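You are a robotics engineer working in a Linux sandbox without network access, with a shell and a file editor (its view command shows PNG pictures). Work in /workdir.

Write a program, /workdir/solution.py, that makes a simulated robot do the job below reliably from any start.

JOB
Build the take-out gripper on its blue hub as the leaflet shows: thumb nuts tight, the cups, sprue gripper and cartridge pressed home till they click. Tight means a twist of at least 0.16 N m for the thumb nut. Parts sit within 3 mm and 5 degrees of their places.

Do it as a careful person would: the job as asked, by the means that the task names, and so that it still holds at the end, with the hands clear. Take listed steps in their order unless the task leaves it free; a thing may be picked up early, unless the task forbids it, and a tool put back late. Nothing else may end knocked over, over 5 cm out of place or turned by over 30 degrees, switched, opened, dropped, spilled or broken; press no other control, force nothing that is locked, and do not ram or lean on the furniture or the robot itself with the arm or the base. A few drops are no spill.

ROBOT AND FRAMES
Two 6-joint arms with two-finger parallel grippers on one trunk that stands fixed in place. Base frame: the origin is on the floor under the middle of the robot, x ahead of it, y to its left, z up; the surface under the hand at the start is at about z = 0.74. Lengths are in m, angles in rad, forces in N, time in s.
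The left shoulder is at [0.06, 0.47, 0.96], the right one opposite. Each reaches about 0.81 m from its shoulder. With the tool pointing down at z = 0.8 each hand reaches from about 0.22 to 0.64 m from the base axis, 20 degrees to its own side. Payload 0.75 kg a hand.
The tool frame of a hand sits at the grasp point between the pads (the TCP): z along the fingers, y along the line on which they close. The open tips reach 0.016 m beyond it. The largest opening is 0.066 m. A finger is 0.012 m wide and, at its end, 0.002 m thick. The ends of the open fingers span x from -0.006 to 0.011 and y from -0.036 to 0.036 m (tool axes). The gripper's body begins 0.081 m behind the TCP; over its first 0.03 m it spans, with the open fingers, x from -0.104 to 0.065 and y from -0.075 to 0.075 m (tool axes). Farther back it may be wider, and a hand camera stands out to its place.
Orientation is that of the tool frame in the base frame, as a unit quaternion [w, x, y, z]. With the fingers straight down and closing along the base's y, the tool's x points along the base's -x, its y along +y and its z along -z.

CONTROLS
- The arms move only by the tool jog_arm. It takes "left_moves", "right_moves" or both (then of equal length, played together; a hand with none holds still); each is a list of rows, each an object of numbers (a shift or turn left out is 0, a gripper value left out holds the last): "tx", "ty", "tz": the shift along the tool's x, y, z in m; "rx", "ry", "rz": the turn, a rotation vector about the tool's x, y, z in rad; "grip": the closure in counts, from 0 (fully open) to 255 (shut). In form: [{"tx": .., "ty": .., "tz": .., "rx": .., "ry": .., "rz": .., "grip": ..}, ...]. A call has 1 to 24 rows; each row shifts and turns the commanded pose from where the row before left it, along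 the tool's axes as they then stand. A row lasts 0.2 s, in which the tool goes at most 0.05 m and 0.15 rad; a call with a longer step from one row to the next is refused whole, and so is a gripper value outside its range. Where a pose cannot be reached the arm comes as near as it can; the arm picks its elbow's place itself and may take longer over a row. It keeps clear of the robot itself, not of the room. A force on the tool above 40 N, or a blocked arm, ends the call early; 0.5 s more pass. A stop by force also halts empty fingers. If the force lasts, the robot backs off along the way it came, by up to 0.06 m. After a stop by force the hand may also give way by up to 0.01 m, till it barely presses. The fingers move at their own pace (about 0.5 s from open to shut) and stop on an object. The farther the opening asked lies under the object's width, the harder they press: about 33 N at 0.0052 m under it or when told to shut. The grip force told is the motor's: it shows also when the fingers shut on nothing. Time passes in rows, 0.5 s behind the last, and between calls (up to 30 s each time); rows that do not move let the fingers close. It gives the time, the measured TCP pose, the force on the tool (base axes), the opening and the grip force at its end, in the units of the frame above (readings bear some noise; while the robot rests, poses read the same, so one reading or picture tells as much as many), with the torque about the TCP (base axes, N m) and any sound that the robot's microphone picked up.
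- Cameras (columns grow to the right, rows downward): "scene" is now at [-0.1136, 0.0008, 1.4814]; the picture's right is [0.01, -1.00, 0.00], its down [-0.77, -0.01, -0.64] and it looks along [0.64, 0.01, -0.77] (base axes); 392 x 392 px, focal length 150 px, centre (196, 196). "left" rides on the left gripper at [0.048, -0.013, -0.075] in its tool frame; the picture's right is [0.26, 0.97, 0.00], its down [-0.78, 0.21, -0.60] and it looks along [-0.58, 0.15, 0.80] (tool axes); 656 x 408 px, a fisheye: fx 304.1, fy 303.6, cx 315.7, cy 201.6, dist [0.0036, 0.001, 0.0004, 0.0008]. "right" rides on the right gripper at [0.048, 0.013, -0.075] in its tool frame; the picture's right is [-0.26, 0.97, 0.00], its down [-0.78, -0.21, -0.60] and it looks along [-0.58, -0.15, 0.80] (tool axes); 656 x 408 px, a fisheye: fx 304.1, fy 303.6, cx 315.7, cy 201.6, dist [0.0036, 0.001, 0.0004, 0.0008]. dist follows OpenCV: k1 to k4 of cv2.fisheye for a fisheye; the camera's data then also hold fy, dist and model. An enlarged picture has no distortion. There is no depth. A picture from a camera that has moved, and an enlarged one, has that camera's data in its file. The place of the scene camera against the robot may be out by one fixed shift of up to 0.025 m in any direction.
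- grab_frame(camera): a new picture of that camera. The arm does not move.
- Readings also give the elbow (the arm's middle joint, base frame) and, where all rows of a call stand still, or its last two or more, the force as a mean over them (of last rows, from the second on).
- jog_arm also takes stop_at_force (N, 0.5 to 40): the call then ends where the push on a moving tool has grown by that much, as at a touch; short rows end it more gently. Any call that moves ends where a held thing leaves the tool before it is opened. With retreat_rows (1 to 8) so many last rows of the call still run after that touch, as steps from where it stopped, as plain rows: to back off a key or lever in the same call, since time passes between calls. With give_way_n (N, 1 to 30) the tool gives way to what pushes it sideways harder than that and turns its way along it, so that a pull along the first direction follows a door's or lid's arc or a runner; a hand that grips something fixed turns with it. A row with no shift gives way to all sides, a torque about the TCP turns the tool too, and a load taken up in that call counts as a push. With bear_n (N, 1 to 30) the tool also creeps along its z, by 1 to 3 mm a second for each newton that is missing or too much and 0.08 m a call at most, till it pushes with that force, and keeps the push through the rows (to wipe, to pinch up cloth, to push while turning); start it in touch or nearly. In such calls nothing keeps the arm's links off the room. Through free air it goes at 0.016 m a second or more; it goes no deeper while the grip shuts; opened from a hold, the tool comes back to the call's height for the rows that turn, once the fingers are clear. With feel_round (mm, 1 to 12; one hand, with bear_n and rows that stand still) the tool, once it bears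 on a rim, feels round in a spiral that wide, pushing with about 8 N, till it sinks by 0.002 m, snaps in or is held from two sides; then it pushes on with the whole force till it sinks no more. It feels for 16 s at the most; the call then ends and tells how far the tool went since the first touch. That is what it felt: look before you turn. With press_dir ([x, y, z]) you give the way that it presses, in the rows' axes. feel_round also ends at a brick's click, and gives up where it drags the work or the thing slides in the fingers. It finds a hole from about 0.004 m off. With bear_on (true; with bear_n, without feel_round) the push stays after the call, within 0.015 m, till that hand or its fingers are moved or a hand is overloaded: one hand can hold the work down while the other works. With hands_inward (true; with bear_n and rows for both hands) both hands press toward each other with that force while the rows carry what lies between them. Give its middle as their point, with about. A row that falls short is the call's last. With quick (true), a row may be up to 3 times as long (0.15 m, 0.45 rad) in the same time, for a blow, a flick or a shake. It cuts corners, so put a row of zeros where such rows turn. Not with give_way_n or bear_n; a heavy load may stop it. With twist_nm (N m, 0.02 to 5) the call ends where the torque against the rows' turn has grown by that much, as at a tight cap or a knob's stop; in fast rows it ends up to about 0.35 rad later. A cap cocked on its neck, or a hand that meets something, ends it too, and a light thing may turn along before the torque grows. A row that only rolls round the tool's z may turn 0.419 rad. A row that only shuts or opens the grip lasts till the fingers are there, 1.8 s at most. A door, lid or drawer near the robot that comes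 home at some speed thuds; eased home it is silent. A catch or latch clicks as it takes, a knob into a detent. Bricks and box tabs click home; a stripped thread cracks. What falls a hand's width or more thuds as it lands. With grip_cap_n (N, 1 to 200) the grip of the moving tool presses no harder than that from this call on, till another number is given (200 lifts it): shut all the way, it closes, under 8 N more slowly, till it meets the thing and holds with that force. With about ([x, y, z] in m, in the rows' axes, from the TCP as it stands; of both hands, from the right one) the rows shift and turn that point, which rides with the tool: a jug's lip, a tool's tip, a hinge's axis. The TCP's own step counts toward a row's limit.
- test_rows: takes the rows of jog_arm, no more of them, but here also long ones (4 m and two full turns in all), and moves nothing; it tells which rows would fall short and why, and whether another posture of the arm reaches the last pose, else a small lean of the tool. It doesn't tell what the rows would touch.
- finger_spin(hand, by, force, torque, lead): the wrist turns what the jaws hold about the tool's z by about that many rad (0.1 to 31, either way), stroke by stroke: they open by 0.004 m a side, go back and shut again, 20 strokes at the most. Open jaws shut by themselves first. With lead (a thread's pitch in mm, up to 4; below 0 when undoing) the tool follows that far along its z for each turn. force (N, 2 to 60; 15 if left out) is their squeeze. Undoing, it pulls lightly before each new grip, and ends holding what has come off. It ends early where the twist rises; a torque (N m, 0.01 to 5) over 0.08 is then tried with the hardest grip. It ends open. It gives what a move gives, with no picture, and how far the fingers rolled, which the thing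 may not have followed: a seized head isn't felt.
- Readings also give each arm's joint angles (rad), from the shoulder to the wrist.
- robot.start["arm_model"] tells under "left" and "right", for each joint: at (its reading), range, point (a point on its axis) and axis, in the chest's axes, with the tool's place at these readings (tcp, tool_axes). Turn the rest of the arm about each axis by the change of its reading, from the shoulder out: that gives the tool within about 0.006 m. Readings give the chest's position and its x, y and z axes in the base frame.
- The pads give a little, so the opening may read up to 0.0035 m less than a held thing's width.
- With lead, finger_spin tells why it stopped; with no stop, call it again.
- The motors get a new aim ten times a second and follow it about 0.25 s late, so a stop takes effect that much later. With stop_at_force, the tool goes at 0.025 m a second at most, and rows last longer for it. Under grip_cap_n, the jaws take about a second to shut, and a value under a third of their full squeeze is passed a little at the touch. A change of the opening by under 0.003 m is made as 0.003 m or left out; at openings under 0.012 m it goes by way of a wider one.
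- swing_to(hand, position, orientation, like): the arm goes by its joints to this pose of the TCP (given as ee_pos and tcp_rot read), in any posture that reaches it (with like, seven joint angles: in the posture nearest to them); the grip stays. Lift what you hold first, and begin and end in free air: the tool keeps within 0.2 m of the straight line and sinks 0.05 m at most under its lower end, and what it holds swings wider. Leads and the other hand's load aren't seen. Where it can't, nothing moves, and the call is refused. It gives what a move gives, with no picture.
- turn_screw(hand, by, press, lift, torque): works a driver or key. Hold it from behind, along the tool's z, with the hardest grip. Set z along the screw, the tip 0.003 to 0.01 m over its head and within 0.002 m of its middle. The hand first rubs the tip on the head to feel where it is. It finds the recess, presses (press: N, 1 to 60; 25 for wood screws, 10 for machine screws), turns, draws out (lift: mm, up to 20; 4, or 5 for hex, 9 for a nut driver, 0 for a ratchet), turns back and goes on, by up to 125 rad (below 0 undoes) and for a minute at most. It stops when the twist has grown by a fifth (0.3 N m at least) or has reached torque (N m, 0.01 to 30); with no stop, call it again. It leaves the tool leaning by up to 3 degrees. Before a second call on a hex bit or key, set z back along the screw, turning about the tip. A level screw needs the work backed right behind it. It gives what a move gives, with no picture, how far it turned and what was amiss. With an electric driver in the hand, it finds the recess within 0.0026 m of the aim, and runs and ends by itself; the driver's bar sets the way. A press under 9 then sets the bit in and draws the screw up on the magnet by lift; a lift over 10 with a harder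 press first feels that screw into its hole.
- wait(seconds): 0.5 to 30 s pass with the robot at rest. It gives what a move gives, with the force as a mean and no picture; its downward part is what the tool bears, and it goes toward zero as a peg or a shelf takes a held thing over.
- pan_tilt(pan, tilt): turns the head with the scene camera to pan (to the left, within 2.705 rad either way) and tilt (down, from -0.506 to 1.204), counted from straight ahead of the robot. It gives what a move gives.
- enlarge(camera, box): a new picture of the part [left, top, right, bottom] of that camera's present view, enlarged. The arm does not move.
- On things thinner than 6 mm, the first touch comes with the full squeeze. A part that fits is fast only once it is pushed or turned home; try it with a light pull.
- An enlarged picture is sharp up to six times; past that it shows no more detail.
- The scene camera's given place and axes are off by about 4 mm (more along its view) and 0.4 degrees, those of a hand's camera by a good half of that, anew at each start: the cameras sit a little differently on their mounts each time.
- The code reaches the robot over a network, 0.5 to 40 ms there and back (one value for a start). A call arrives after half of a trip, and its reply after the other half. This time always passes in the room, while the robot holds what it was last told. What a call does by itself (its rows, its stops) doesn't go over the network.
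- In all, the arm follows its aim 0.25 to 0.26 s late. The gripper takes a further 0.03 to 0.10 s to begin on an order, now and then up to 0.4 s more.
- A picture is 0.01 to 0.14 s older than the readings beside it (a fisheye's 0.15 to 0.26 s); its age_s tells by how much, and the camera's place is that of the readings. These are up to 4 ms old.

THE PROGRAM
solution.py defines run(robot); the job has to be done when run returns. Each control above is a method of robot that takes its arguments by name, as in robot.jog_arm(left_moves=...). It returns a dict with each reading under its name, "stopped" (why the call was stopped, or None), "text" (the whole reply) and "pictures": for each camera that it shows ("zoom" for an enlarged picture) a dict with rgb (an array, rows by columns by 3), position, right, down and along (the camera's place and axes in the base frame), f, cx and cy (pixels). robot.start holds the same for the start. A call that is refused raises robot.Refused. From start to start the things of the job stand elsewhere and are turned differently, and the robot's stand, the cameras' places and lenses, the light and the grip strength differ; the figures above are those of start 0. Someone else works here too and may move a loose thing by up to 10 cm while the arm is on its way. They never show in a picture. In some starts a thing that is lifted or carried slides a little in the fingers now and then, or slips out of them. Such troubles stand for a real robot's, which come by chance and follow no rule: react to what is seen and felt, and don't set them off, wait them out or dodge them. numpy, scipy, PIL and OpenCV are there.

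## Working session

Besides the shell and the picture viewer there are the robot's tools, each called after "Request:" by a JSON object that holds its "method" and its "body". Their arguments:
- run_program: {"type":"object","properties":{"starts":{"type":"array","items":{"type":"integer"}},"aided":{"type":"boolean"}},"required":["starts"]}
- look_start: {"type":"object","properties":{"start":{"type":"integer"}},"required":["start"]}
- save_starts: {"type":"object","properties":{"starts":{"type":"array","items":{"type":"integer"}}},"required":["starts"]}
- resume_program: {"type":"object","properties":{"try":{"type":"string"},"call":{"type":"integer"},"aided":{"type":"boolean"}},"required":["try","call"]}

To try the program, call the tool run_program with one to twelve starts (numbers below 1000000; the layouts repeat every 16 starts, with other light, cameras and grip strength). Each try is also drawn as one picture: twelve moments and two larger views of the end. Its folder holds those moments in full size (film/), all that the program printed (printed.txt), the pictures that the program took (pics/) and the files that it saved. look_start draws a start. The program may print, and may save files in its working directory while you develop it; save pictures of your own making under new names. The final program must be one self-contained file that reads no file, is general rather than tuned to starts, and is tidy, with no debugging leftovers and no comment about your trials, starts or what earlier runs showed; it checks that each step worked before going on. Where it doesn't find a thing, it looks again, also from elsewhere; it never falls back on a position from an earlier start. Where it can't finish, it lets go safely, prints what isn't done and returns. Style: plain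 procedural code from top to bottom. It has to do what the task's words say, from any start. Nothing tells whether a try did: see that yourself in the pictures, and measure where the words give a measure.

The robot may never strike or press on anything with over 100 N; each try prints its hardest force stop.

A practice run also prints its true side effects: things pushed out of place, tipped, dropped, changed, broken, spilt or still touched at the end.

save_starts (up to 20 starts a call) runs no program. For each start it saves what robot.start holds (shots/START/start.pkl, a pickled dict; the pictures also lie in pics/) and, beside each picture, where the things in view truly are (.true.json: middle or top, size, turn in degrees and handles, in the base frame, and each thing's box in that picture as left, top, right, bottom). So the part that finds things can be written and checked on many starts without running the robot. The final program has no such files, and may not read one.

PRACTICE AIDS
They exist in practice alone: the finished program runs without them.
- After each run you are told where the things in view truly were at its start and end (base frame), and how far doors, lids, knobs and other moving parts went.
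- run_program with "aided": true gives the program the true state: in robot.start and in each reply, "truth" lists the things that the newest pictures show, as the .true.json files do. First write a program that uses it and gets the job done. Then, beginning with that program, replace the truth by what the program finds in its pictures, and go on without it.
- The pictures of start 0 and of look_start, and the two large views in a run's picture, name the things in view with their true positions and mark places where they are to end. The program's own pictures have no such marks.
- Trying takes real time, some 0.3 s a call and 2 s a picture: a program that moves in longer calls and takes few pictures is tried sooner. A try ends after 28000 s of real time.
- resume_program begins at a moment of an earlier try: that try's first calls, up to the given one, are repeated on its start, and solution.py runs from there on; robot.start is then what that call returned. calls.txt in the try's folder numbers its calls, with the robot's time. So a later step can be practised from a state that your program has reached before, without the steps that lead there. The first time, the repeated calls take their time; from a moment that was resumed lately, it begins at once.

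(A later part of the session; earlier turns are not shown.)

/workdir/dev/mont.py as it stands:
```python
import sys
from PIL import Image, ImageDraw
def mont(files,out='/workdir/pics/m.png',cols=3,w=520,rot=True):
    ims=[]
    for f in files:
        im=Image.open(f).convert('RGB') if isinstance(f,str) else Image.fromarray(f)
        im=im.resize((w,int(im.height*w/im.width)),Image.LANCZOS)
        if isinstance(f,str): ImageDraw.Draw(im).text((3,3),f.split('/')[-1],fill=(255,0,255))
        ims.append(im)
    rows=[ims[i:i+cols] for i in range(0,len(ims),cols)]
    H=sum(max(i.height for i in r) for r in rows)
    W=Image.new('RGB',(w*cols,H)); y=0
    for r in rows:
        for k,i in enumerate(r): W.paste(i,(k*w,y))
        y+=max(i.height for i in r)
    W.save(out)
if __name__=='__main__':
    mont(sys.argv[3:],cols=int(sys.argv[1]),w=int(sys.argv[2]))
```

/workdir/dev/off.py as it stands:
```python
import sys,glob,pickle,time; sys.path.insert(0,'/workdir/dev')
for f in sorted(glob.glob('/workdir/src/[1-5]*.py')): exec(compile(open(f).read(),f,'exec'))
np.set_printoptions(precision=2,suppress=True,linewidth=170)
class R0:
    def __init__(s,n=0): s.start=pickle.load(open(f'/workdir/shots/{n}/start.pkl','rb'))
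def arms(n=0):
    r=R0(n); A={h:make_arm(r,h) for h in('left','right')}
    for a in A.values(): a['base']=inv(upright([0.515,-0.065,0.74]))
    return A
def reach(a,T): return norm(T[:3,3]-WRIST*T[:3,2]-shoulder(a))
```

```bash
cd /workdir && cat src/45_scene* src/50_handling*
```

```text
# ---------------------------------------------------------------- searching the bench

BENCH = np.array([(x, y, TABLE) for x in (0.26, 0.84) for y in (-0.47, 0.40)])    # where the hands can work, base frame
TILE = 65


def bench_picture(robot):
    """One sharp picture of the bench from the head, pieced together from enlarged ones."""
    whole = robot.grab_frame(camera="scene")["pictures"]["scene"]
    pixels = project(make_view(whole, camera_pose(whole)), BENCH)
    low, high = pixels.min(0).astype(int), pixels.max(0).astype(int)
    zoom = whole["rgb"].shape[1] / TILE
    centre = (np.array([whole["cx"], whole["cy"]]) - low) * zoom
    size = tuple(int(v) for v in (high - low) * zoom)
    rgb = np.zeros(size[::-1] + (3,), np.uint8)
    lefts, tops = (np.linspace(a - 1, b + 1 - TILE, (b - a) // (TILE - 2) + 1).astype(int).tolist() for a, b in zip(low, high))
    for left in lefts:
        for top in tops:
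            tile = robot.enlarge(camera="scene", box=[left, top, left + TILE, top + TILE])["pictures"]["zoom"]
            shift = np.c_[np.eye(2), centre - [tile["cx"], tile["cy"]]]
            cv2.warpAffine(np.asarray(tile["rgb"], np.uint8), shift, size, rgb, borderMode=cv2.BORDER_TRANSPARENT)
    return dict(whole, rgb=rgb, f=tile["f"], cx=centre[0], cy=centre[1])


def nearest_paint(colours):
    return np.argmin([np.sum(((colours - paint) / COLOUR_SPREAD) ** 2, -1) for paint in COLOURS[:WOOD + 1]], axis=0)


def paints_near(view):
    """For each pixel, one bit for each of the plain colours that shows at it or next to it."""
    if "paints" not in view:
        paint = nearest_paint(view["colours"])
        bits = sum(cv2.dilate((paint == k).astype(np.uint16), np.ones((3, 3))) << k for k in range(WOOD + 1))
        view["paints"] = np.pad(bits, 1)
    return view["paints"]


def agreement(view, edges, shifts):
    """For each shift of the edge points: the share of them that have the right colours on both sides."""
    paints = paints_near(view)
    pixels = project(view, edges["points"] + shifts[:, None])
    bit, right = 1 << nearest_paint(COLOURS), True
    for side, own, other in ((-2.5, edges["first"], edges["second"]), (2.5, edges["second"], edges["first"])):
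        at = np.clip(pixels + side * edges["normals"] + 1.5, 0, np.array(paints.shape[::-1]) - 1).astype(int)
        allowed = np.where(np.isin(own, (GROUND, ALU)), ~bit[other], bit[own])     # bare metal mirrors anything
        right = right & (paints[at[..., 1], at[..., 0]] & allowed > 0)
    return right.mean(1)


def likeness(view, shape, T, others):
    """How much of what should show of the shape at that pose does show; little if most of it is hidden."""
    edges, unhidden = (visible_edges(view, [(shape, T)], around, 3) for around in (others, []))
    if len(edges["points"]) < max(10, 0.35 * len(unhidden["points"])):
        return 0.0
    return agreement(view, edges, np.zeros((1, 3)))[0]


def candidates(view, shape, rests, places, count):
    """The poses, out of the rests shifted to the places, at which the shape fits the view best."""
    middle, rated = places.mean(0), []
    for rest in rests:
        edges = visible_edges(view, [(shape, shifted(rest, middle))], [], 3)
        shifts = places - middle
        for size, keep in ((10, 1500), (120, 60)) if len(edges["points"]) else ():
            pick = np.linspace(0, len(edges["points"]) - 1, size).astype(int)
            scores = agreement(view, {key: value[pick] for key, value in edges.items()}, shifts)
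            best = np.argsort(-scores)[:keep]
            shifts = shifts[best]
        rated += [(score, shifted(rest, middle + shift)) for score, shift in zip(scores[best], shifts) if score > 0.35]
    chosen = []
    for _, T in sorted(rated, key=lambda pair: -pair[0]):
        if len(chosen) < count and all(norm(T[:3, 3] - other[:3, 3]) > 0.012 for other in chosen):
            chosen.append(T)
    return chosen


def grid(corners, step):
    low, high = corners.min(0), corners.max(0)
    return np.array([(x, y, low[2]) for x in np.arange(low[0], high[0], step) for y in np.arange(low[1], high[1], step)])


def all_round(rest, step, span=360, first=0):
    return [upright((0, 0, 0), yaw) @ rest for yaw in np.arange(first, first + span, step) * DEG]


# ---------------------------------------------------------------- things, and ways between them

OVER_ALL = 0.09          # fingertips this high pass over any loose thing


def make_thing(name, T):
    return {"name": name, "shape": SHAPES[name], "pose": T, "fitted": name == "hub"}


def standing(things, *but):
    return [(thing["shape"], thing["pose"]) for thing in things if not any(thing is other for other in but)]


def loose(things, name):
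    return [thing for thing in things if thing["name"] == name and not thing["fitted"]]


def tips_of(tool):
    return (tool @ PINCH)[:3, 3]


def held_pose(arm):
    return tool_pose(arm) @ arm["held"]["grip"]


def raised(arm, tool, height):
    """The tool's pose, lifted if need be till the fingertips are that high."""
    return within_reach(arm, shifted(tool, UP * max(0, height - tips_of(tool)[2])))


def room(points, T, obstacles, enough):
    points = apply(T, points)
    return min(points[:, 2].min(), clearance(points, obstacles, enough))


def go(arm, *stops, **options):
    """A move that nothing should stop."""
    stopped = move(arm, *stops, **options)
    if stopped:
        raise Trouble("the %s hand was stopped: %s" % (arm["hand"], stopped))


def travel(arm, goal, things, margin=12 * MM):
    """Go up, across and down to the goal, clear of the things; a load goes no higher than that takes."""
    start, end, held = tool_pose(arm), joints_for(arm, goal), arm["held"]
    if end is None:
        raise Trouble("the %s hand cannot reach where it has to go" % arm["hand"])
    points, obstacles = hand_points(arm["width"]), standing(things, held)
    if held is not None:
        points = np.r_[points, apply(held["grip"], POINTS[held["name"]])]
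    first, last = tips_of(start), tips_of(goal)
    count = int(max(norm(last - first) / 0.015, np.abs(end - arm["q"]).max() / 0.1)) + 2
    line = [pose(place, tool_pose(arm, q)[:3, :3]) @ inv(PINCH)
            for place, q in zip(np.linspace(first, last, count), np.linspace(arm["q"], end, count))]
    heights = []
    for T in line:
        lift = max(0.0, OVER_ALL - tips_of(T)[2]) if held is None else 0.0
        while lift < 0.25 and room(points, within_reach(arm, shifted(T, UP * lift)), obstacles, margin) < margin:
            lift += 0.006
        heights.append(T[2, 3] + lift)
    heights = np.array([max(heights[max(k - 1, 0):k + 2]) for k in range(count)])
    heights = np.minimum(np.maximum.accumulate(heights), np.maximum.accumulate(heights[::-1])[::-1])
    up = [shifted(start, UP * lift) for lift in np.arange(0.015, heights[0] - start[2, 3], 0.015)]
    down = [shifted(goal, UP * lift) for lift in np.arange(0.015, heights[-1] - goal[2, 3], 0.015)][::-1]
    across = [shifted(T, UP * (height - T[2, 3])) for T, height in zip(line, heights)]
    go(arm, *[within_reach(arm, T) for T in up + across + down], goal, speed=0.15, rests=2)


def beside(arm, x, y, z):
    """The hand pointing down at a place given in the base frame, y counted toward the arm's own side."""
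    return arm["base"] @ hand_pose([x, y if arm["hand"] == "left" else -y, z], 0, 0)


def park(arm, things):
    home = beside(arm, *PARKING)
    if norm(tips_of(tool_pose(arm)) - tips_of(home)) > 0.04:
        travel(arm, home, things)


def refit(view, shape, T, others, reach, rise):
    """A standing thing's pose, shifted and turned (and raised by about rise) to fit the view; the share of edges found."""
    foot = pose(T[:3, 3])
    pieces = [(shape, inv(foot) @ T)]
    spread = [4 * MM, 4 * MM, rise, 0.3 * DEG, 0.3 * DEG, 4 * DEG]
    foot, share, _ = fit(view, pieces, foot, spread, others, reach)
    foot, share, _ = fit(view, pieces, foot, spread, others)
    return upright(foot[:3, 3], yaw_of(foot)) @ pieces[0][1], share


def locate(arm, thing, things, reach=8 * MM):
    """Correct a standing thing's pose from a picture of the hand's camera; False if it isn't there."""
    view = look(arm, corners(standing([thing])))
    others = standing(things, thing) + fingers(arm, tool_pose(arm))
    T, share = refit(view, thing["shape"], thing["pose"], others, reach, 1 * MM)
    debug(view, [(thing["shape"], T)], others, "locate %s %.2f %s" % (thing["name"], share, mmdeg(inv(thing["pose"]) @ T)))  # DBG
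    if share > 0.5:
        thing["pose"] = T
    return share > 0.5


def measure_grip(arm, things):
    """Correct the held thing's pose in the hand; False if the camera doesn't make it out."""
    held, tool = arm["held"], tool_pose(arm)
    others = standing(things, held) + fingers(arm, tool)
    view = look(arm, corners([(held["shape"], held_pose(arm))]), 15)
    pinch, pieces = tool @ PINCH, [(held["shape"], inv(PINCH) @ held["grip"])]
    spread = np.array([2 * MM, 0.7 * MM, 2 * MM, 1.5 * DEG, 4 * DEG, 1.5 * DEG])
    T, share, _ = fit(view, pieces, pinch, spread, others, 5 * MM)
    T, share, _ = fit(view, pieces, T, spread, others)
    log("     free", "%.2f" % share, mmdeg(inv(pinch) @ T))  # DBG
    too_small_to_tell = held["name"] in ("thumb nut", "suction cup") and norm(pose_step(inv(pinch) @ T)[3:]) < 3 * DEG
    if too_small_to_tell:
        T, share, _ = fit(view, pieces, pose(T[:3, 3], pinch[:3, :3]), spread * [1, 1, 1, 0.001, 0.001, 0.001], others)
    debug(view, [(held["shape"], T @ pieces[0][1])], others, "grip %s %.2f %s" % (held["name"], share, mmdeg(inv(pinch) @ T)))  # DBG
    if share > 0.5:
        held["grip"] = inv(tool) @ T @ pieces[0][1]
    return share > 0.5
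```

```bash
cd /workdir && cat src/52_survey* src/55_plan*
```

```text
# ---------------------------------------------------------------- finding the things

# For each thing: how many there are, and the ways in which it may stand.
KINDS = {"leaflet": (1, all_round(np.eye(4), 2, 40, -20)),
         "peg board": (1, all_round(np.eye(4), 4, 90)),
         "parts block": (1, all_round(np.eye(4), 4, 180, -90)),
         "cup rail": (2, all_round(np.eye(4), 4, 180, -90)),
         "thumb nut": (2, [np.eye(4)]),
         "suction cup": (4, [pose(UP * 0.010)]),
         "sprue gripper": (1, all_round(pose(UP * 0.018), 10, 180, -90)),
         "vacuum cartridge": (1, [pose(UP * 0.018)])}
PARKING = (0.28, 0.40, 1.0)
LOOKOUTS = [("left", (0.30, 0.10, 1.0)), ("right", (0.30, 0.15, 1.0)), ("left", (0.45, 0.20, 0.98)), ("right", (0.45, 0.25, 0.98))]
# Where each hand looks at the hub from: the fingertips' place, heading and tilt.
HUB_LOOKS = {"left": [((-0.07, 0.08, 0.15), -45, 10), ((-0.14, 0.04, 0.15), -25, 25),
                      ((0.0, 0.10, 0.16), -85, 35), ((-0.14, 0.10, 0.13), -35, 30)],
             "right": [((-0.05, -0.05, 0.16), 45, 10), ((-0.12, -0.01, 0.14), 0, 10), ((-0.042, 0, 0.13), 90, 5),
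                       ((0.042, 0, 0.13), 90, 30), ((0.042, 0, 0.125), 40, 24), ((0.06, 0.03, 0.135), 30, 35),
                       ((0.0, 0, 0.13), 0, 20), ((-0.04, -0.04, 0.14), 45, 5)]}


def bench_view(head, arms, things, lookout):
    """A view of the bench, from the head or from a hand at a lookout, and what of the hands is in its way."""
    for arm in arms.values():
        park(arm, things)
    if lookout is None:
        picture = bench_picture(head["robot"])
        hands = [piece for arm in arms.values() for piece in fingers(arm, tool_pose(arm)) + [(PALM, tool_pose(arm))]]
        return make_view(picture, head["base"] @ camera_pose(picture), colour_cast(picture)), hands
    arm = arms[lookout[0]]
    travel(arm, within_reach(arm, beside(arm, *lookout[1])), things)
    return look(arm, tips_of(tool_pose(arm))[None], 500), fingers(arm, tool_pose(arm))


def bench_places(head):
    return grid(apply(head["base"], BENCH) * [1, 1, 0], 3 * MM)


def find_hub(head, arms):
    """Make the hub's frame the world's."""
    for lookout in [None, None] + LOOKOUTS:
        view, hands = bench_view(head, arms, [], lookout)
        for guess in candidates(view, HUB, all_round(np.eye(4), 3, 90, -45), bench_places(head), 2):
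            spread = [0.01, 0.01, 0.012, 0.4 * DEG, 0.4 * DEG, 3 * DEG]
            hub, share, _ = fit(view, [(HUB, np.eye(4))], guess, spread, hands, 6 * MM)
            debug(view, [(HUB, hub)], hands, "find hub %.2f %s" % (share, mmdeg(hub)))  # DBG
            if share > 0.7:
                head["base"] = inv(hub) @ head["base"]
                for arm in arms.values():
                    arm["base"] = inv(upright(hub[:3, 3] * [1, 1, 0], yaw_of(hub))) @ arm["base"]
                return make_thing("hub", np.eye(4))
    raise Trouble("the hub was not found")


def spot(view, places, things, hands):
    """Add to the things those that are missing from them and show in the view at one of the places."""
    for name, (count, rests) in KINDS.items():
        shape, missing = SHAPES[name], count - sum(thing["name"] == name for thing in things)
        others, rated = standing(things) + hands, []
        for T in candidates(view, shape, rests, places, 6 + 3 * missing) if missing else []:
            if likeness(view, shape, T, others) > 0.35:
                T = refit(view, shape, T, others, 4 * MM, 0.01 * MM)[0]
                rated.append((likeness(view, shape, T, others), T))
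        for score, T in sorted(rated, key=lambda pair: -pair[0]):
            apart = clearance(apply(T, [solid["middle"] for solid in shape if solid["sharp"]]), standing(things)) > 0
            if score > 0.62 and apart and missing:
                log("  found", name, "%.2f" % score, mmdeg(T))  # DBG
                things.append(make_thing(name, T))
                missing -= 1


def survey(head, arms, things, wanted):
    """Bring the things up to date, and look from elsewhere too till a loose part of the wanted name is among them."""
    for lookout in [None] + LOOKOUTS:
        view, hands = bench_view(head, arms, things, lookout)
        for thing in [thing for thing in things if lookout is None and not thing["fitted"]]:
            others = standing(things, thing) + hands
            thing["pose"] = refit(view, thing["shape"], thing["pose"], others, 4 * MM, 0.01 * MM)[0]
            if likeness(view, thing["shape"], thing["pose"], others) < 0.8:
                log("  lost", thing["name"], "%.2f" % likeness(view, thing["shape"], thing["pose"], others), mmdeg(thing["pose"]))  # DBG
                things[:] = [other for other in things if other is not thing]
        spot(view, bench_places(head), things, hands)
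        debug(view, standing(things), hands, "survey %d" % len(things))  # DBG
        if loose(things, wanted):
            return
    raise Trouble("no loose %s was found" % wanted)


def get_ready(head, arms, things):
    """Find the hub and the parts, and let each hand learn where it truly is."""
    for arm in arms.values():
        swing(arm, joints_for(arm, beside(arm, *PARKING), arm["q"]))
    head["robot"].pan_tilt(pan=0.0, tilt=0.85)
    things.append(find_hub(head, arms))
    survey(head, arms, things, "cup rail")
    for hand, arm in arms.items():
        set_jaws(arm, OPEN)
        for x, y in ((0.28, 0.30), (0.32, 0.22), (0.26, 0.14), (0.36, 0.30)):
            travel(arm, beside(arm, x, y, TABLE + 0.2), things)
            if calibrate_camera(arm):
                break
        else:
            raise Trouble("the %s camera does not make out its fingers" % hand)
        for place, heading, tilt in HUB_LOOKS[hand]:
            go(arm, within_reach(arm, hand_pose(place, heading * DEG, tilt * DEG)), speed=0.2, rests=3)
            sight_hub(arm, standing(things, things[0]))
        log(hand, "map", arm["map"] * 1000)  # DBG
        if len(arm["sightings"]) < len(HUB_LOOKS[hand]) / 2:
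            raise Trouble("the %s camera does not make out the hub" % hand)
        park(arm, things)


# ---------------------------------------------------------------- choosing how to hold a part

ANY = np.arange(-180, 180, 10) * DEG
HALF = np.array([0, np.pi])
# A hold: the part's point that comes between the fingertips, its width there, and the hand's possible headings to it.
HOLDS = {"cup rail": [((0, 0, 0.0125), 0.020, HALF + np.pi / 2)],
         "thumb nut": [((0, 0, 0.0095), 0.0236, ANY)],
         "suction cup": [((0, 0, 0.017), 0.030, ANY)],
         "sprue gripper": [((0, 0, 0.046), 0.020, HALF)],
         "vacuum cartridge": [((0, 0, 0.032), 0.016, ANY)]}
STEM_HOLDS = [((0, side * STEM, 0.050), 0.015, ANY) for side in (-1, 1)]
# For entering a seat, in mm: how far above it a part begins to enter, how far its end lies under its origin,
# how deep it has to go to be surely in, and how far off the middle it still slides in.
ENTRY = {"cup rail": (31.7, 0, 3, 1), "thumb nut": (11.7, 0, 3, 1), "suction cup": (6.8, 0, 1.7, 1),
         "sprue gripper": (11.5, 11.5, 2.2, 0.5), "vacuum cartridge": (12, 12, 3, 0.7)}
TILTS = np.arange(0, 56, 3) * DEG
TAKE_GAP = 0.012
LEAVE_GAP = 0.006
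HOVER = 0.025
ROOMY = 8 * MM


def merit(arm, T, width, obstacles, rise):
    """How good a pose is to work in: its clearance, less something for a twisted wrist. -1 if it is out of reach."""
    to_wrist = T[:3, 3] + UP * rise - WRIST * T[:3, 2] - shoulder(arm)
    aside = abs(wrap(heading_of(T) - np.arctan2(to_wrist[1], to_wrist[0])))
    q = joints_for(arm, T) if norm(to_wrist) < REACH and aside < 95 * DEG else None
    if q is None or q[4] < 0.4:
        return -1.0
    points = apply(T, hand_points(width))
    clear = min(points[:, 2].min() + 4 * MM, clearance(points, obstacles, ROOMY))
    return clear - (abs(q[3]) + 0.5 * aside + 10 * max(0, 0.6 - q[4])) * MM


def plan_carry(arm, thing, starts, goals, holds, things, rise):
    """The best way to take the thing at one of the starts and to have it at one of the goals, or rise above it."""
    obstacles, known, best = standing(things, thing), {}, {"merit": -1.0, "clear": -1.0}
    ways = [(point, width, heading) for point, width, headings in holds for heading in headings]

    def best_of(poses, hold, width, rise):
        rated = []
        for T in poses:
            key = (*np.round((T @ hold)[:3].ravel(), 4), width)
            if key not in known:
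                known[key] = merit(arm, T @ hold, width, obstacles, rise)
            rated.append(known[key])
        return max(rated), poses[int(np.argmax(rated))]

    for tilt in TILTS:
        for point, width, heading in ways if ROOMY - 4 * MM * tilt > best["merit"] else []:
            hold = hand_pose(point, heading, tilt)
            leaving, goal = best_of(goals, hold, width + LEAVE_GAP, rise)
            if leaving > -1 and 0.7 * leaving + 0.3 * ROOMY - 4 * MM * tilt > best["merit"]:
                taking, start = best_of(starts, hold, width + TAKE_GAP, HOVER)
                value = 0.7 * min(taking, leaving) + 0.3 * max(taking, leaving) - 4 * MM * tilt
                if taking > -1 and value > best["merit"]:
                    best = {"merit": value, "clear": min(taking, leaving), "arm": arm, "thing": thing,
                            "start": start, "goal": goal, "hold": hold, "width": width}
    return best


def turned(name, T):
    """The poses that are as good as T for a part of that name."""
    return [T @ upright((0, 0, 0), turn) for turn in (ANY if HOLDS[name][0][2] is ANY else HALF)]


def free_spots(arms, thing, things):
    """Poses on the bare table that both hands can reach."""
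    middle = (shoulder(arms["left"]) + shoulder(arms["right"])) / 2 * [1, 1, 0]
    yaws = [0] if HOLDS[thing["name"]][0][2] is ANY else np.arange(-20, 41, 10) * DEG
    spots = [upright(middle + [x, y, 0], yaw) for x in (0.24, 0.27, 0.30) for y in (-0.05, -0.02, 0.01, 0.04) for yaw in yaws]
    return [T for T in spots if clearance(apply(T, POINTS[thing["name"]]), standing(things, thing), 0.02) >= 0.02]


def plan_part(arms, things, parts, seat):
    """The next carry for one of the parts: to the seat, or first to where the right hand can take it well."""
    name = parts[0]["name"]
    right, goals, rise, options = arms["right"], turned(name, seat), ENTRY[name][0] * MM + 0.010, []
    for thing in parts:
        direct = plan_carry(right, thing, [thing["pose"]], goals, HOLDS[name], things, rise)
        options.append((direct["merit"] + 3 * MM, dict(direct, to_seat=True)))
        spots = free_spots(arms, thing, things) if name in ("cup rail", "thumb nut") else []
        second = plan_carry(right, thing, spots, goals, HOLDS[name], things, rise) if spots else direct
        for arm in arms.values() if second["merit"] > direct["merit"] + 3 * MM else []:
            holds = HOLDS[name] + (STEM_HOLDS if name == "cup rail" else [])
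            first = plan_carry(arm, thing, [thing["pose"]], turned(name, second["start"]), holds, things, HOVER)
            value = 0.7 * min(first["merit"], second["merit"]) + 0.3 * max(first["merit"], second["merit"])
            options.append((value, dict(first, to_seat=False)))
    plan = max(options, key=lambda option: option[0])[1]
    log("plan", name, [(round(v * 1000, 1), p["to_seat"]) for v, p in options], sh(plan))  # DBG
    if plan["clear"] < -4 * MM:
        raise Trouble("there is no way to take a %s" % name)
    return plan


def plan_strokes(arm, place, width, obstacles):
    """The tilt and the two headings between which the hand can turn a nut at that place the farthest."""
    best, headings = (-1.0, 0.0, 0.0, 0.0), np.arange(-50, 136, 5) * DEG
    for tilt in np.arange(0, 31, 1.5) * DEG:
        merits = np.array([merit(arm, hand_pose(place, heading, tilt), width, obstacles, 0) for heading in headings])
        for first in range(len(headings)):
            for last in range(first + 3, min(first + 19, len(headings))):
                value = (last - first) * 0.25 * MM + min(merits[first:last + 1].min(), 3 * MM) * 1.5 - 4 * MM * tilt
                best = max(best, (value, tilt, headings[last], headings[first]))
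    return best[1:]
```

```bash
cd /workdir && cat src/58_job*; cat dev/rec.py; cat dev/mk.sh
```

```text
# ---------------------------------------------------------------- taking and putting down

def take(plan, things):
    """Check from above that the part is still there, grip it and lift it."""
    arm, thing, hold = plan["arm"], plan["thing"], plan["hold"]
    set_jaws(arm, plan["width"] + TAKE_GAP)
    T = thing["pose"] @ hold
    back = np.clip((OVER_ALL - tips_of(T)[2]) / -T[2, 2], HOVER, 0.13)
    travel(arm, raised(arm, T @ pose([0, 0, -back]), OVER_ALL), things)
    if not locate(arm, thing, things):
        raise Trouble("the %s is not where it was" % thing["name"])
    travel(arm, within_reach(arm, shifted(thing["pose"] @ hold, UP * HOVER)), things)
    if not locate(arm, thing, things):
        raise Trouble("the %s is not where it was" % thing["name"])
    T = thing["pose"] @ hold
    go(arm, shifted(T, UP * 0.015), T, speed=0.05)
    settle(arm, T, 1.0 * MM)
    set_jaws(arm, 0.0225 if thing["name"] == "suction cup" else 0)        # no farther, or the rubber may fold
    log("closed", arm["width"], arm["squeeze"], (tool_pose(arm) - T)[:3, 3] * 1000, arm["force"])  # DBG
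    if not holds_part(plan):
        raise Trouble("the fingers missed the %s" % thing["name"])
    thing["grip"] = inv(tool_pose(arm)) @ thing["pose"]
    thing["grip"][1, 3] -= apply(thing["grip"], tips_of(hold))[1]
    thing["origin"], arm["held"] = thing["pose"], thing
    go(arm, within_reach(arm, shifted(tool_pose(arm), UP * 0.02)), speed=0.04, free=False)
    log("lifted", arm["width"], arm["squeeze"], arm["force"])  # DBG
    check_grip(plan, things)


def holds_part(plan):
    return plan["arm"]["squeeze"] > 2 and -8 * MM < plan["arm"]["width"] - plan["width"] < 2.5 * MM


def check_grip(plan, things):
    if not holds_part(plan):
        raise Trouble("the %s has left the fingers" % plan["thing"]["name"])
    measure_grip(plan["arm"], things)


def withdraw(arm):
    """Stop pushing, open the fingers a little and rise."""
    move(arm, tool_pose(arm), free=False)
    set_jaws(arm, arm["width"] + LEAVE_GAP + 2 * MM)
    arm["held"] = None
    above = within_reach(arm, shifted(tool_pose(arm), UP * HOVER))
    if move(arm, above, speed=0.06):
        go(arm, above, speed=0.06)


def put_down(arm, goal, things):
    thing = arm["held"]
    travel(arm, within_reach(arm, shifted(goal @ inv(thing["grip"]), UP * 0.015)), things)
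    measure_grip(arm, things)
    T = goal @ inv(thing["grip"])
    go(arm, shifted(T, UP * 0.008), shifted(T, UP * -0.003), speed=0.03, free=False)
    log("down", mmdeg(inv(goal) @ held_pose(arm)), arm["force"])  # DBG
    thing["pose"] = shifted(goal, (held_pose(arm) - goal)[:3, 3] * [1, 1, 0])
    withdraw(arm)


def free_hands(arms, things):
    """After a trouble: set back what a hand still holds, and take the hands out of the way."""
    for arm in arms.values():
        try:
            if arm["held"] is not None and arm["held"]["origin"] is not None and arm["squeeze"] > 2 and arm["width"] > 0.008:
                put_down(arm, arm["held"]["origin"], things)
        except (Trouble, arm["robot"].Refused) as trouble:
            print("While setting it back: %s." % trouble)
        if arm["held"] is not None or arm["squeeze"] > 5:
            withdraw(arm)
        park(arm, things)


# ---------------------------------------------------------------- seating the parts

FIRM = 33                # N; more than any of the push fits takes
TIGHT = 0.2              # N m
NUT_WIDTH = 0.0236


def lean_on(arm, T, force):
    """Aim at T, pushing down with about that force on what is in the way."""
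    q = joints_for(arm, within_reach(arm, T, STRETCH, 5 * DEG), arm["q"])
    if q is None:
        raise Trouble("the %s hand cannot reach to push" % arm["hand"])
    sinking = np.linalg.solve(forward(arm, q)[1], [0, 0, -1, 0, 0, 0])
    if send(arm, [q - lag(arm, q, np.sign(sinking) * (np.abs(sinking) > 0.4), -UP * force)], rests=2):
        raise Trouble("the %s hand could not push on" % arm["hand"])


def height_over(arm, goal):
    return held_pose(arm)[2, 3] - goal[2, 3]


def enter(plan, things):
    """Lower the held part till it has entered its seat; returns how far off the goal it found that.

    Where the part lands on the rim, the mouth is less likely to be; each try goes to the likeliest spot left."""
    arm, thing, goal = plan["arm"], plan["thing"], plan["goal"]
    entry, tenon, inside, capture = np.array(ENTRY[thing["name"]]) * MM
    mouth = goal[:3, 3] + UP * (entry - tenon)
    spots = np.array([(x, y, 0) for x in np.arange(-15, 16) for y in np.arange(-15, 16)]) * 0.2 * MM
    catches = np.exp(-(np.linalg.norm(spots[:, None] - spots, axis=2) / capture) ** 4)
    odds = 1 / (1 + np.sum((spots - PRIOR.get(thing["name"], 0)) ** 2, 1) / MM ** 2) ** 3
    travel(arm, within_reach(arm, shifted(goal @ inv(thing["grip"]), UP * (entry + 0.012))), things)
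    check_grip(plan, things)
    for _ in range(24):
        spot = spots[np.argmax(catches @ odds)]
        spot = explore(spot, thing)  # DBG
        go(arm, shifted(goal, spot + UP * (entry + 0.005)) @ inv(thing["grip"]), speed=0.02, free=False)
        check_grip(plan, things)
        end = apply(thing["grip"], -UP * tenon)
        steer(arm, end, mouth + spot, 0.3 * capture)
        depth = -1.0
        log("  hover", (apply(tool_pose(arm), end) - mouth) * 1000, mmdeg(inv(goal) @ held_pose(arm))[3:])  # DBG
        for beyond in (1, 4, 7, 10):
            sink(arm, end, mouth, beyond * MM)
            landed = apply(tool_pose(arm), end) - mouth
            stalled, depth = -landed[2] < min(depth + 0.3 * MM, inside / 2), -landed[2]
            log("     sunk", landed * 1000, arm["force"])  # DBG
            if depth > inside or (stalled and depth > -1.5 * MM):
                break
        log("  tried", thing["name"], spot * 1000, "landed", landed * 1000, depth > inside)  # DBG
        if depth > inside:
            return landed * [1, 1, 0]
        odds *= 1 - 0.7 * np.exp(-(np.linalg.norm(spots - landed * [1, 1, 0], axis=1) / capture) ** 4)
        go(arm, shifted(tool_pose(arm), UP * 0.005), speed=0.03, free=False)
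    raise Trouble("the %s would not enter its seat" % thing["name"])


PRIOR = {"sprue gripper": np.array([0.1, -0.4, 0]) * MM, "vacuum cartridge": np.array([0.6, -0.6, 0]) * MM}


def lower_rail(arm, goal):
    """Slide the rail down its stud till it lies between the hub's ribs."""
    home = goal @ inv(arm["held"]["grip"])
    go(arm, shifted(home, UP * 0.008), speed=0.02, free=False)
    go(arm, shifted(home, UP * -0.003), speed=0.02, free=False)
    for turn in (0, 2, -2, 4, -4, 0):
        log("  rail", mmdeg(inv(goal) @ held_pose(arm)), arm["force"])  # DBG
        if height_over(arm, goal) < 1.5 * MM:
            return
        lean_on(arm, goal @ upright(UP * -0.002, turn * DEG) @ inv(arm["held"]["grip"]), 10)


def press(arm, home):
    """Push straight down, harder and harder, till there is a click; home is the tool's pose with the part seated."""
    for force in range(8, 61, 4):
        if "snap" in arm["heard"] or arm["force"][2] > FIRM or tool_pose(arm)[2, 3] < home[2, 3] - 4 * MM:
            break
        lean_on(arm, home, force)
        log("     press", force, (tool_pose(arm) - home)[:3, 3] * 1000, arm["force"], arm["width"])  # DBG


def press_from_above(arm, part, seat, things):
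    """Press a part that stands in its seat home with the fingertips."""
    width, height = TOPS[part["name"]]
    top = [((0, 0, height + 2 * MM), width - LEAVE_GAP, HOLDS[part["name"]][0][2])]
    plan = plan_carry(arm, part, turned(part["name"], seat), turned(part["name"], seat), top, things, HOVER)
    if plan["clear"] < -4 * MM:
        raise Trouble("there is no way to press the %s" % part["name"])
    home = shifted(plan["goal"] @ plan["hold"], UP * -4 * MM)
    set_jaws(arm, width)
    travel(arm, within_reach(arm, shifted(home, UP * HOVER)), things)
    go(arm, shifted(home, UP * 0.015), home, speed=0.015, free=False)
    press(arm, home)
    go(arm, within_reach(arm, shifted(home, UP * HOVER)), speed=0.05)


def shows_in_seat(arm, part, seat, things):
    """Whether the hand's camera, from one side or another, sees the part right down in its seat."""
    for heading in np.array([30, 0, 60]) * DEG:
        travel(arm, within_reach(arm, hand_pose([*seat[:2, 3], 0.17], heading, 20 * DEG)), things)
        view = look(arm, corners([(part["shape"], seat)]))
        others = standing(things, part) + fingers(arm, tool_pose(arm))
        T, share = refit(view, part["shape"], seat, others, 6 * MM, 3 * MM)
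        debug(view, [(part["shape"], T)], others, "seat %s %.2f %s" % (part["name"], share, mmdeg(inv(seat) @ T)))  # DBG
        if share > 0.5 and np.abs(T - seat)[:3, 3].max() < 2.5 * MM and abs(wrap(yaw_of(T) - yaw_of(seat))) < 4 * DEG:
            return True
    return False


def arc(arm, centre, first, last, tilt, rise=0.0, pace=7 * DEG, **options):
    """Turn the hand about the upright line through centre, rising by so much half way."""
    shares = np.linspace(0, 1, int(abs(last - first) / pace) + 2)[1:]
    stops = [hand_pose(centre + UP * rise * np.sin(np.pi * s), first + s * (last - first), tilt) for s in shares]
    return move(arm, *stops, speed=0.1, **options)


def tighten(arm, nut, seat, things):
    """Run the nut down, stroke by stroke, till it stops several strokes in a row, each a harder one."""
    centre = seat[:3, 3] + UP * 0.0115
    tilt, first, last = plan_strokes(arm, centre, NUT_WIDTH, standing(things, nut))
    log("strokes", tilt / DEG, first / DEG, last / DEG)  # DBG
    set_jaws(arm, NUT_WIDTH + LEAVE_GAP)
    start = hand_pose(centre, first, tilt)
    travel(arm, within_reach(arm, shifted(start, UP * 0.02)), things)
    go(arm, start, speed=0.05)
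    stops, turns = 0, 0.0
    while turns < 10:
        set_jaws(arm, 0)
        if arm["width"] < NUT_WIDTH - 5 * MM:
            raise Trouble("the fingers missed the thumb nut on its stud")
        stopped = arc(arm, centre - UP * MM, first, last, tilt, pace=(3 if stops else 7) * DEG,
                      free=False, rests=0, twist_nm=TIGHT + 0.04 * min(stops, 2))
        log("  stroke", stops, tips_of(tool_pose(arm)) * 1000, "h %.1f" % (heading_of(tool_pose(arm)) / DEG), arm["force"], arm["torque"], arm["width"], arm["squeeze"], "%.2f" % turns)  # DBG
        stops = stops + 1 if "torque" in str(stopped) or arm["torque"][2] > TIGHT + 0.05 else 0
        turns += max(first - heading_of(tool_pose(arm)), 10 * DEG) / (2 * np.pi)
        set_jaws(arm, NUT_WIDTH + LEAVE_GAP)
        arc(arm, centre, heading_of(tool_pose(arm)), first, tilt, 0.007 if tilt > 5 * DEG else 0)
        if stops >= np.interp(turns, (5, 6, 7, 8), (5, 4, 3, 1)):             # the thread is about six turns long
            go(arm, within_reach(arm, shifted(start, UP * HOVER)), speed=0.06)
            return
    raise Trouble("the thumb nut did not come tight")


# For pressing with the fingertips: their opening, and the height of the part's top.
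TOPS = {"suction cup": (0.022, 0.025), "sprue gripper": (0.013, 0.056), "vacuum cartridge": (0.0, 0.038)}


def fit_part(head, arms, things, name, seat):
    """Bring a part of that name to its seat and make it fast there, starting afresh after any trouble."""
    arm = arms["right"]
    arm["heard"] = ""
    for _ in range(10):
        try:
            survey(head, arms, things, name)
            entered = [part for part in loose(things, name) if norm((part["pose"] - seat)[:3, 3]) < 0.012]
            part, goal = (entered + [None])[0], seat
            if part is None or (name == "cup rail" and not shows_in_seat(arm, part, seat, things)):
                plan = plan_part(arms, things, entered or loose(things, name), seat)
                part, goal = plan["thing"], plan["goal"]
                take(plan, things)
                if not plan["to_seat"]:
                    put_down(plan["arm"], goal, things)
                    continue
                part["pose"], arm["heard"] = goal, ""
                found = enter(plan, things)
                part["origin"] = None
                if name == "cup rail":
                    lower_rail(arm, goal)
                elif name in TOPS:
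                    set_jaws(arm, 0)
                    press(arm, shifted(goal, found) @ inv(part["grip"]))
                withdraw(arm)
            if name == "thumb nut":
                tighten(arm, part, goal, things)
            elif name in TOPS and "snap" not in arm["heard"]:
                press_from_above(arm, part, goal, things)
                if "snap" not in arm["heard"]:
                    raise Trouble("the %s did not click" % name)
            if not shows_in_seat(arm, part, goal, things):
                raise Trouble("the %s does not show in its seat" % name)
            part["pose"], part["fitted"] = goal, True
            return
        except (Trouble, arm["robot"].Refused) as trouble:
            print("Trying again: %s." % trouble)
            free_hands(arms, things)
    raise Trouble("the %s could not be fitted" % name)


# The leaflet's steps in their order, with each part's place on the hub.
STEPS = ([("cup rail", (x, 0, 0.066)) for x in (0.042, -0.042)]
         + [("thumb nut", (x, 0, 0.086)) for x in (0.042, -0.042)]
         + [("suction cup", (x, y, 0.1225)) for x in (0.042, -0.042) for y in (STEM, -STEM)]
         + [("sprue gripper", (0, 0, 0.066)), ("vacuum cartridge", (0.0909, 0, 0.066))])


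def run(robot):
    arms = {hand: make_arm(robot, hand) for hand in ("left", "right")}
    head, things, steps = {"robot": robot, "base": pose(UP * -TABLE)}, [], list(STEPS)
    try:
        get_ready(head, arms, things)
        while steps:
            checkpoint(len(STEPS) - len(steps), head, arms, things)  # DBG
            name, place = steps[0]
            fit_part(head, arms, things, name, pose(place))
            steps.pop(0)
    except (Trouble, robot.Refused) as trouble:
        print("Stopped: %s. Not done: %s." % (trouble, ", ".join(name for name, _ in steps)))
    try:
        free_hands(arms, things)
    except (Trouble, robot.Refused) as trouble:
        print("The hands are not clear: %s." % trouble)
    if not steps:
        print("The take-out gripper is built.")

import pickle,time,traceback
np.set_printoptions(precision=2,suppress=True,linewidth=170)
LOG=[]; NOTES=[]; T0=time.time(); LAST={}
class Rec:
    def __init__(s,robot): s._r=robot; s.start=robot.start; s.Refused=robot.Refused
    def __getattr__(s,n):
        def f(**k):
            try: r=getattr(s._r,n)(**k)
            except s.Refused as e: log('   REFUSED',n,e); raise
            LOG.append((n,k,{a:(b if a!='pictures' else {c:{x:y for x,y in p.items() if x!='rgb'} for c,p in b.items()}) for a,b in r.items()}))
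            if r['stopped']: log('   [%d] %s stopped: %s'%(len(LOG),n,r['stopped']))
            if r.get('heard'): log('   [%d] heard %s'%(len(LOG),r['heard']))
            return r
        return f
_look=look
def look(arm,*a,**k):
    v=_look(arm,*a,**k); LOG[-1][2]['pictures']['zoom'].update(T=v['T'],mount=arm['mount'].copy(),width=arm['width'],call=len(LOG),cast=arm['cast'],held=arm['held'] and (arm['held']['name'],held_pose(arm))); return v
def dump(): pickle.dump(LOG,open('log.pkl','wb'))
def mmdeg(T): return np.round(pose_step(T)*[1000,1000,1000,57.3,57.3,57.3],2)
def debug(view,things,others,text):
    log('  [%d] %s'%(len(LOG),text))
    im=(255*(view['rgb']/255)**0.7).astype(np.uint8)
    e=visible_edges(view,list(things),list(others),4)
    if len(e['pixels']):
        o,c=find_edges(view,e,3)
        for p,a,b in zip(e['pixels'],o,c):
            cv2.circle(im,tuple(int(v) for v in np.round(p*8)),8,(0,255,0) if abs(a)<1.5 and b>0.15 else (255,0,255),-1,cv2.LINE_AA,3)
    cv2.putText(im,'%d '%len(LOG)+text[:32],(4,22),0,0.8,(255,255,0),2)
    cv2.imwrite('d%04d_%s.jpg'%(len(LOG),text.split()[0]),im[...,::-1])
    if text.startswith('survey'): pickle.dump({k:(x.astype(np.uint8) if k=='rgb' else x) for k,x in view.items() if k not in('colours','paints')},open('v%04d.pkl'%len(LOG),'wb'))
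import builtins
def log(*a):
    with open('dbg.txt','a') as f: builtins.print(*a,file=f)
def print(*a): log('SAY [%d]'%len(LOG),*a); builtins.print('[%d]'%len(LOG),*a)
def checkpoint(k,head,A,things):
    st=({k:v for k,v in head.items() if k!='robot'},{h:{k:v for k,v in a.items() if k not in('robot',)} for h,a in A.items()},things)
    pickle.dump(st,open('ck_%s.pkl'%k,'wb')); log('CHECKPOINT',k,len(LOG),LOG and LOG[-1][2].get('clock'),'real %.0f cpu %.0f'%(time.time()-T0,time.process_time())); dump()
def sh(p): 
    if p['merit']<-0.5: return 'none'
    a,b=p['start']@p['hold'],p['goal']@p['hold']
    return '%s m%.1f c%.1f y%.0f t%.0f h%.0f>%.0f start %s goal %s'%(p['arm']['hand'],p['merit']*1000,p['clear']*1000,tips_of(p['hold'])[1]*1000,180-lean_of(a)/DEG,heading_of(a)/DEG,heading_of(b)/DEG,p['start'][:2,3],p['goal'][:3,3])
_run=run
def run(robot):
    try: _run(Rec(robot)); log('END',len(LOG),'real %.0f cpu %.0f'%(time.time()-T0,time.process_time()))
    except Exception: log(traceback.format_exc()); raise
    finally: dump()
def explore(spot,thing): return spot
#!/bin/bash
# dev build with logging; optional extra file appended
cd /workdir; cat $(ls src/[1-5]*.py) dev/rec.py $1 > solution.py; python3 -c "import solution"
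```

```bash
cd /workdir && cat dev/x2.py; cat dev/x1.py; ls runs | tail -20; cat dev/rp.py; cat dev/t45.py
```

```text
def _run(robot):
    A={h:make_arm(robot,h) for h in('left','right')}; a=A['right']
    for b in A.values(): b['base']=inv(upright([0.515,-0.065,0.74])); swing(b,joints_for(b,beside(b,*PARKING),b['q']))
    q0=joints_for(a,hand_pose([0,0,0.16],20*DEG,15*DEG)); q0[1]+=(q0[2]-0.48)*0.5; q0[4]+=(q0[2]-0.48)*0.5; q0[2]=0.48
    aimq=q0-lag(a,q0,np.zeros(6)); P=forward(a,aimq)[0]
    J=forward(a,aimq)[1]; rad=(P[:3,3]-0.2*P[:3,2]-a['points'][1]); rad/=norm(rad); gain=np.linalg.solve(J,np.r_[rad,0,0,0]); log('q0',q0,'mrad per mm',gain)
    x,y,z,w=Rotation.from_matrix(P[:3,:3]).as_quat().tolist()
    def sw(): note(a,robot.swing_to(hand='right',position=P[:3,3].tolist(),orientation=[w,x,y,z],like=np.insert(aimq,2,0.0).tolist())); a['aim']=P.copy()
    def series(name,f,n):
        R=[]
        for k in range(n): f(); R.append((a['q']-aimq)*1000)
        R=np.array(R); log(name.ljust(8),'wrist',np.round(R[:,4]).astype(int).tolist(),'\n         elbow',np.round(R[:,2]).astype(int).tolist(),'\n         j0',np.round(R[:,0]).astype(int).tolist())
    side=np.array([0.004,0,0,0,0,0]); home=a['q'].copy()
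    series('swing',sw,12)
    series('wait',lambda:note(a,robot.wait(seconds=0.5)),4)
    series('zero',lambda:note(a,robot.jog_arm(right_moves=[{'tz':0.0}]*2)),16)
    series('small',lambda:note(a,robot.jog_arm(right_moves=[{'ty':0.001},{'ty':-0.001},{'tz':0.0}])),30)
    series('swing',sw,4)
    series('sent',lambda:send(a,[aimq+side,aimq-side,aimq],rests=1),30)
    series('swing',sw,4)
    series('far',lambda:(send(a,[home]),send(a,[aimq],rests=3)),16)
    series('zero',lambda:note(a,robot.jog_arm(right_moves=[{'tz':0.0}]*2)),8)
    series('swing',sw,6)

# map the capture regions: after entering, lift and enter again at scattered spots
_enter=enter; RNG=np.random.default_rng(int(time.time()*1000)%100000); EX={'on':False}
def explore(spot,thing):
    if EX['on']:
        EX['on']=False; return EX['at']+np.r_[RNG.normal(0,0.45*MM if thing['name']=='sprue gripper' else 0.7*MM,2),0]
    return spot
def enter(plan,things):
    found=_enter(plan,things); arm=plan['arm']; name=plan['thing']['name']
    for k in range(3 if name in PRIOR else 0):
        log('AGAIN'); go(arm,shifted(tool_pose(arm),UP*0.012),speed=0.02,free=False)
        EX.update(on=True,at=PRIOR[name]); found=_enter(plan,things)
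    return found
026_start4
026_start5
026_start6
026_start7
026_start8
026_start9
027_start10
027_start11
027_start12
027_start14
027_start32
027_start33
027_start34
027_start5
027_start6
027_start7
027_start8
027_start9
028_start14
028_start33
# offline replay of a run's pictures
exec(open('/workdir/dev/off.py').read())
from PIL import Image
import re,os
def log(*a): pass
def mmdeg(T): return np.round(pose_step(T)*[1000,1000,1000,57.3,57.3,57.3],2)
_L={}
def LOG(run):
    if run not in _L: _L[run]=pickle.load(open(f'/workdir/runs/{run}/log.pkl','rb'))
    return _L[run]
_Z={}
def zfile(run,call):
    if run not in _Z:
        fs=sorted(glob.glob(f'/workdir/runs/{run}/pics/*_zoom.png'),key=lambda f:int(os.path.basename(f).split('_')[0]))
        _Z[run]=dict(zip([i+1 for i,e in enumerate(LOG(run)) if e[0]=='enlarge'],fs))
    return _Z[run].get(call)
def zoom(run,call):
    z=dict(LOG(run)[call-1][2]['pictures']['zoom']); z['rgb']=np.array(Image.open(zfile(run,call)).convert('RGB')); return z
def view_of(run,call):
    z=zoom(run,call); v=make_view(z,z['T'],z['cast']); v.update(tool=z['T']@inv(z['mount']),width=z['width'],held=z['held'],mount=z['mount']); return v
def ck(run,k):
    head,A,things=pickle.load(open(f'/workdir/runs/{run}/ck_{k}.pkl','rb'))
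    for t in things: t['shape']=SHAPES[t['name']]
    return head,A,things
def has(run,call): return zfile(run,call) is not None
def lines(run,pat,step=None):
    t=open(f'/workdir/runs/{run}/dbg.txt').read()
    if step is not None:
        if 'CHECKPOINT %d '%step not in t: return []
        t=t.split('CHECKPOINT %d '%step)[1].split('CHECKPOINT')[0]
    return [(int(m.group(1)),l) for l in t.split('\n') for m in [re.match(r'\s*\[(\d+)\] '+pat,l)] if m]
def draw(view,things,others=(),text=''):
    im=(255*(view['rgb']/255)**0.7).astype(np.uint8).copy()
    e=visible_edges(view,list(things),list(others),4)
    if len(e['pixels']):
        o,c=find_edges(view,e,3)
        for p,a,b in zip(e['pixels'],o,c):
            cv2.circle(im,tuple(int(v) for v in np.round(p*8)),8,(0,255,0) if abs(a)<1.5 and b>0.15 else (255,0,255),-1,cv2.LINE_AA,3)
    cv2.putText(im,text[:40],(4,22),0,0.7,(255,255,0),2)
    return im
from mont import mont
RUNS=[os.path.basename(d) for d in sorted(glob.glob('/workdir/runs/02[56]_start*'))]
exec(open('/workdir/dev/rp.py').read())
np.set_printoptions(precision=0,suppress=True,linewidth=200)
def series(run):
    head,A,things=ck(run,0); a=A['right']; L=LOG(run); aim=None; R=[]
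    for j,(n,kw,r) in enumerate(L):
        if n=='swing_to' and kw['hand']=='right': aim=pose(kw['position'],quaternion_axes(kw['orientation'])); R.append((j+1,'SW',None,None,None))
        for row in kw.get('right_moves',[]):
            aim=aim@step_pose(np.array([row.get(x,0) for x in('tx','ty','tz','rx','ry','rz')]))
        if 'right_ee_pos' in r: note(a,r)
        if 'right_moves' in kw and not r['stopped']:
            q=inverse(a,aim,a['q'])[0]
            R.append((j+1,'g' if 'grip' in kw['right_moves'][0] else str(len(kw['right_moves'])),a['q'].copy(),(q-a['q'])*1000,r['text']))
    return R
if __name__=='__main__':
  R=series(sys.argv[1]); lo,hi=int(sys.argv[2]),int(sys.argv[3])
  print(' '.join('%d:%s'%(j,k) if q is None else '%d/%s(e%.2f %.0f,%.0f,%.0f)'%(j,k,q[2],d[1],d[2],d[4]) for j,k,q,d,t in R if lo<=j<=hi))
  print([t for j,k,q,d,t in R if j==hi][0][:1500])
```

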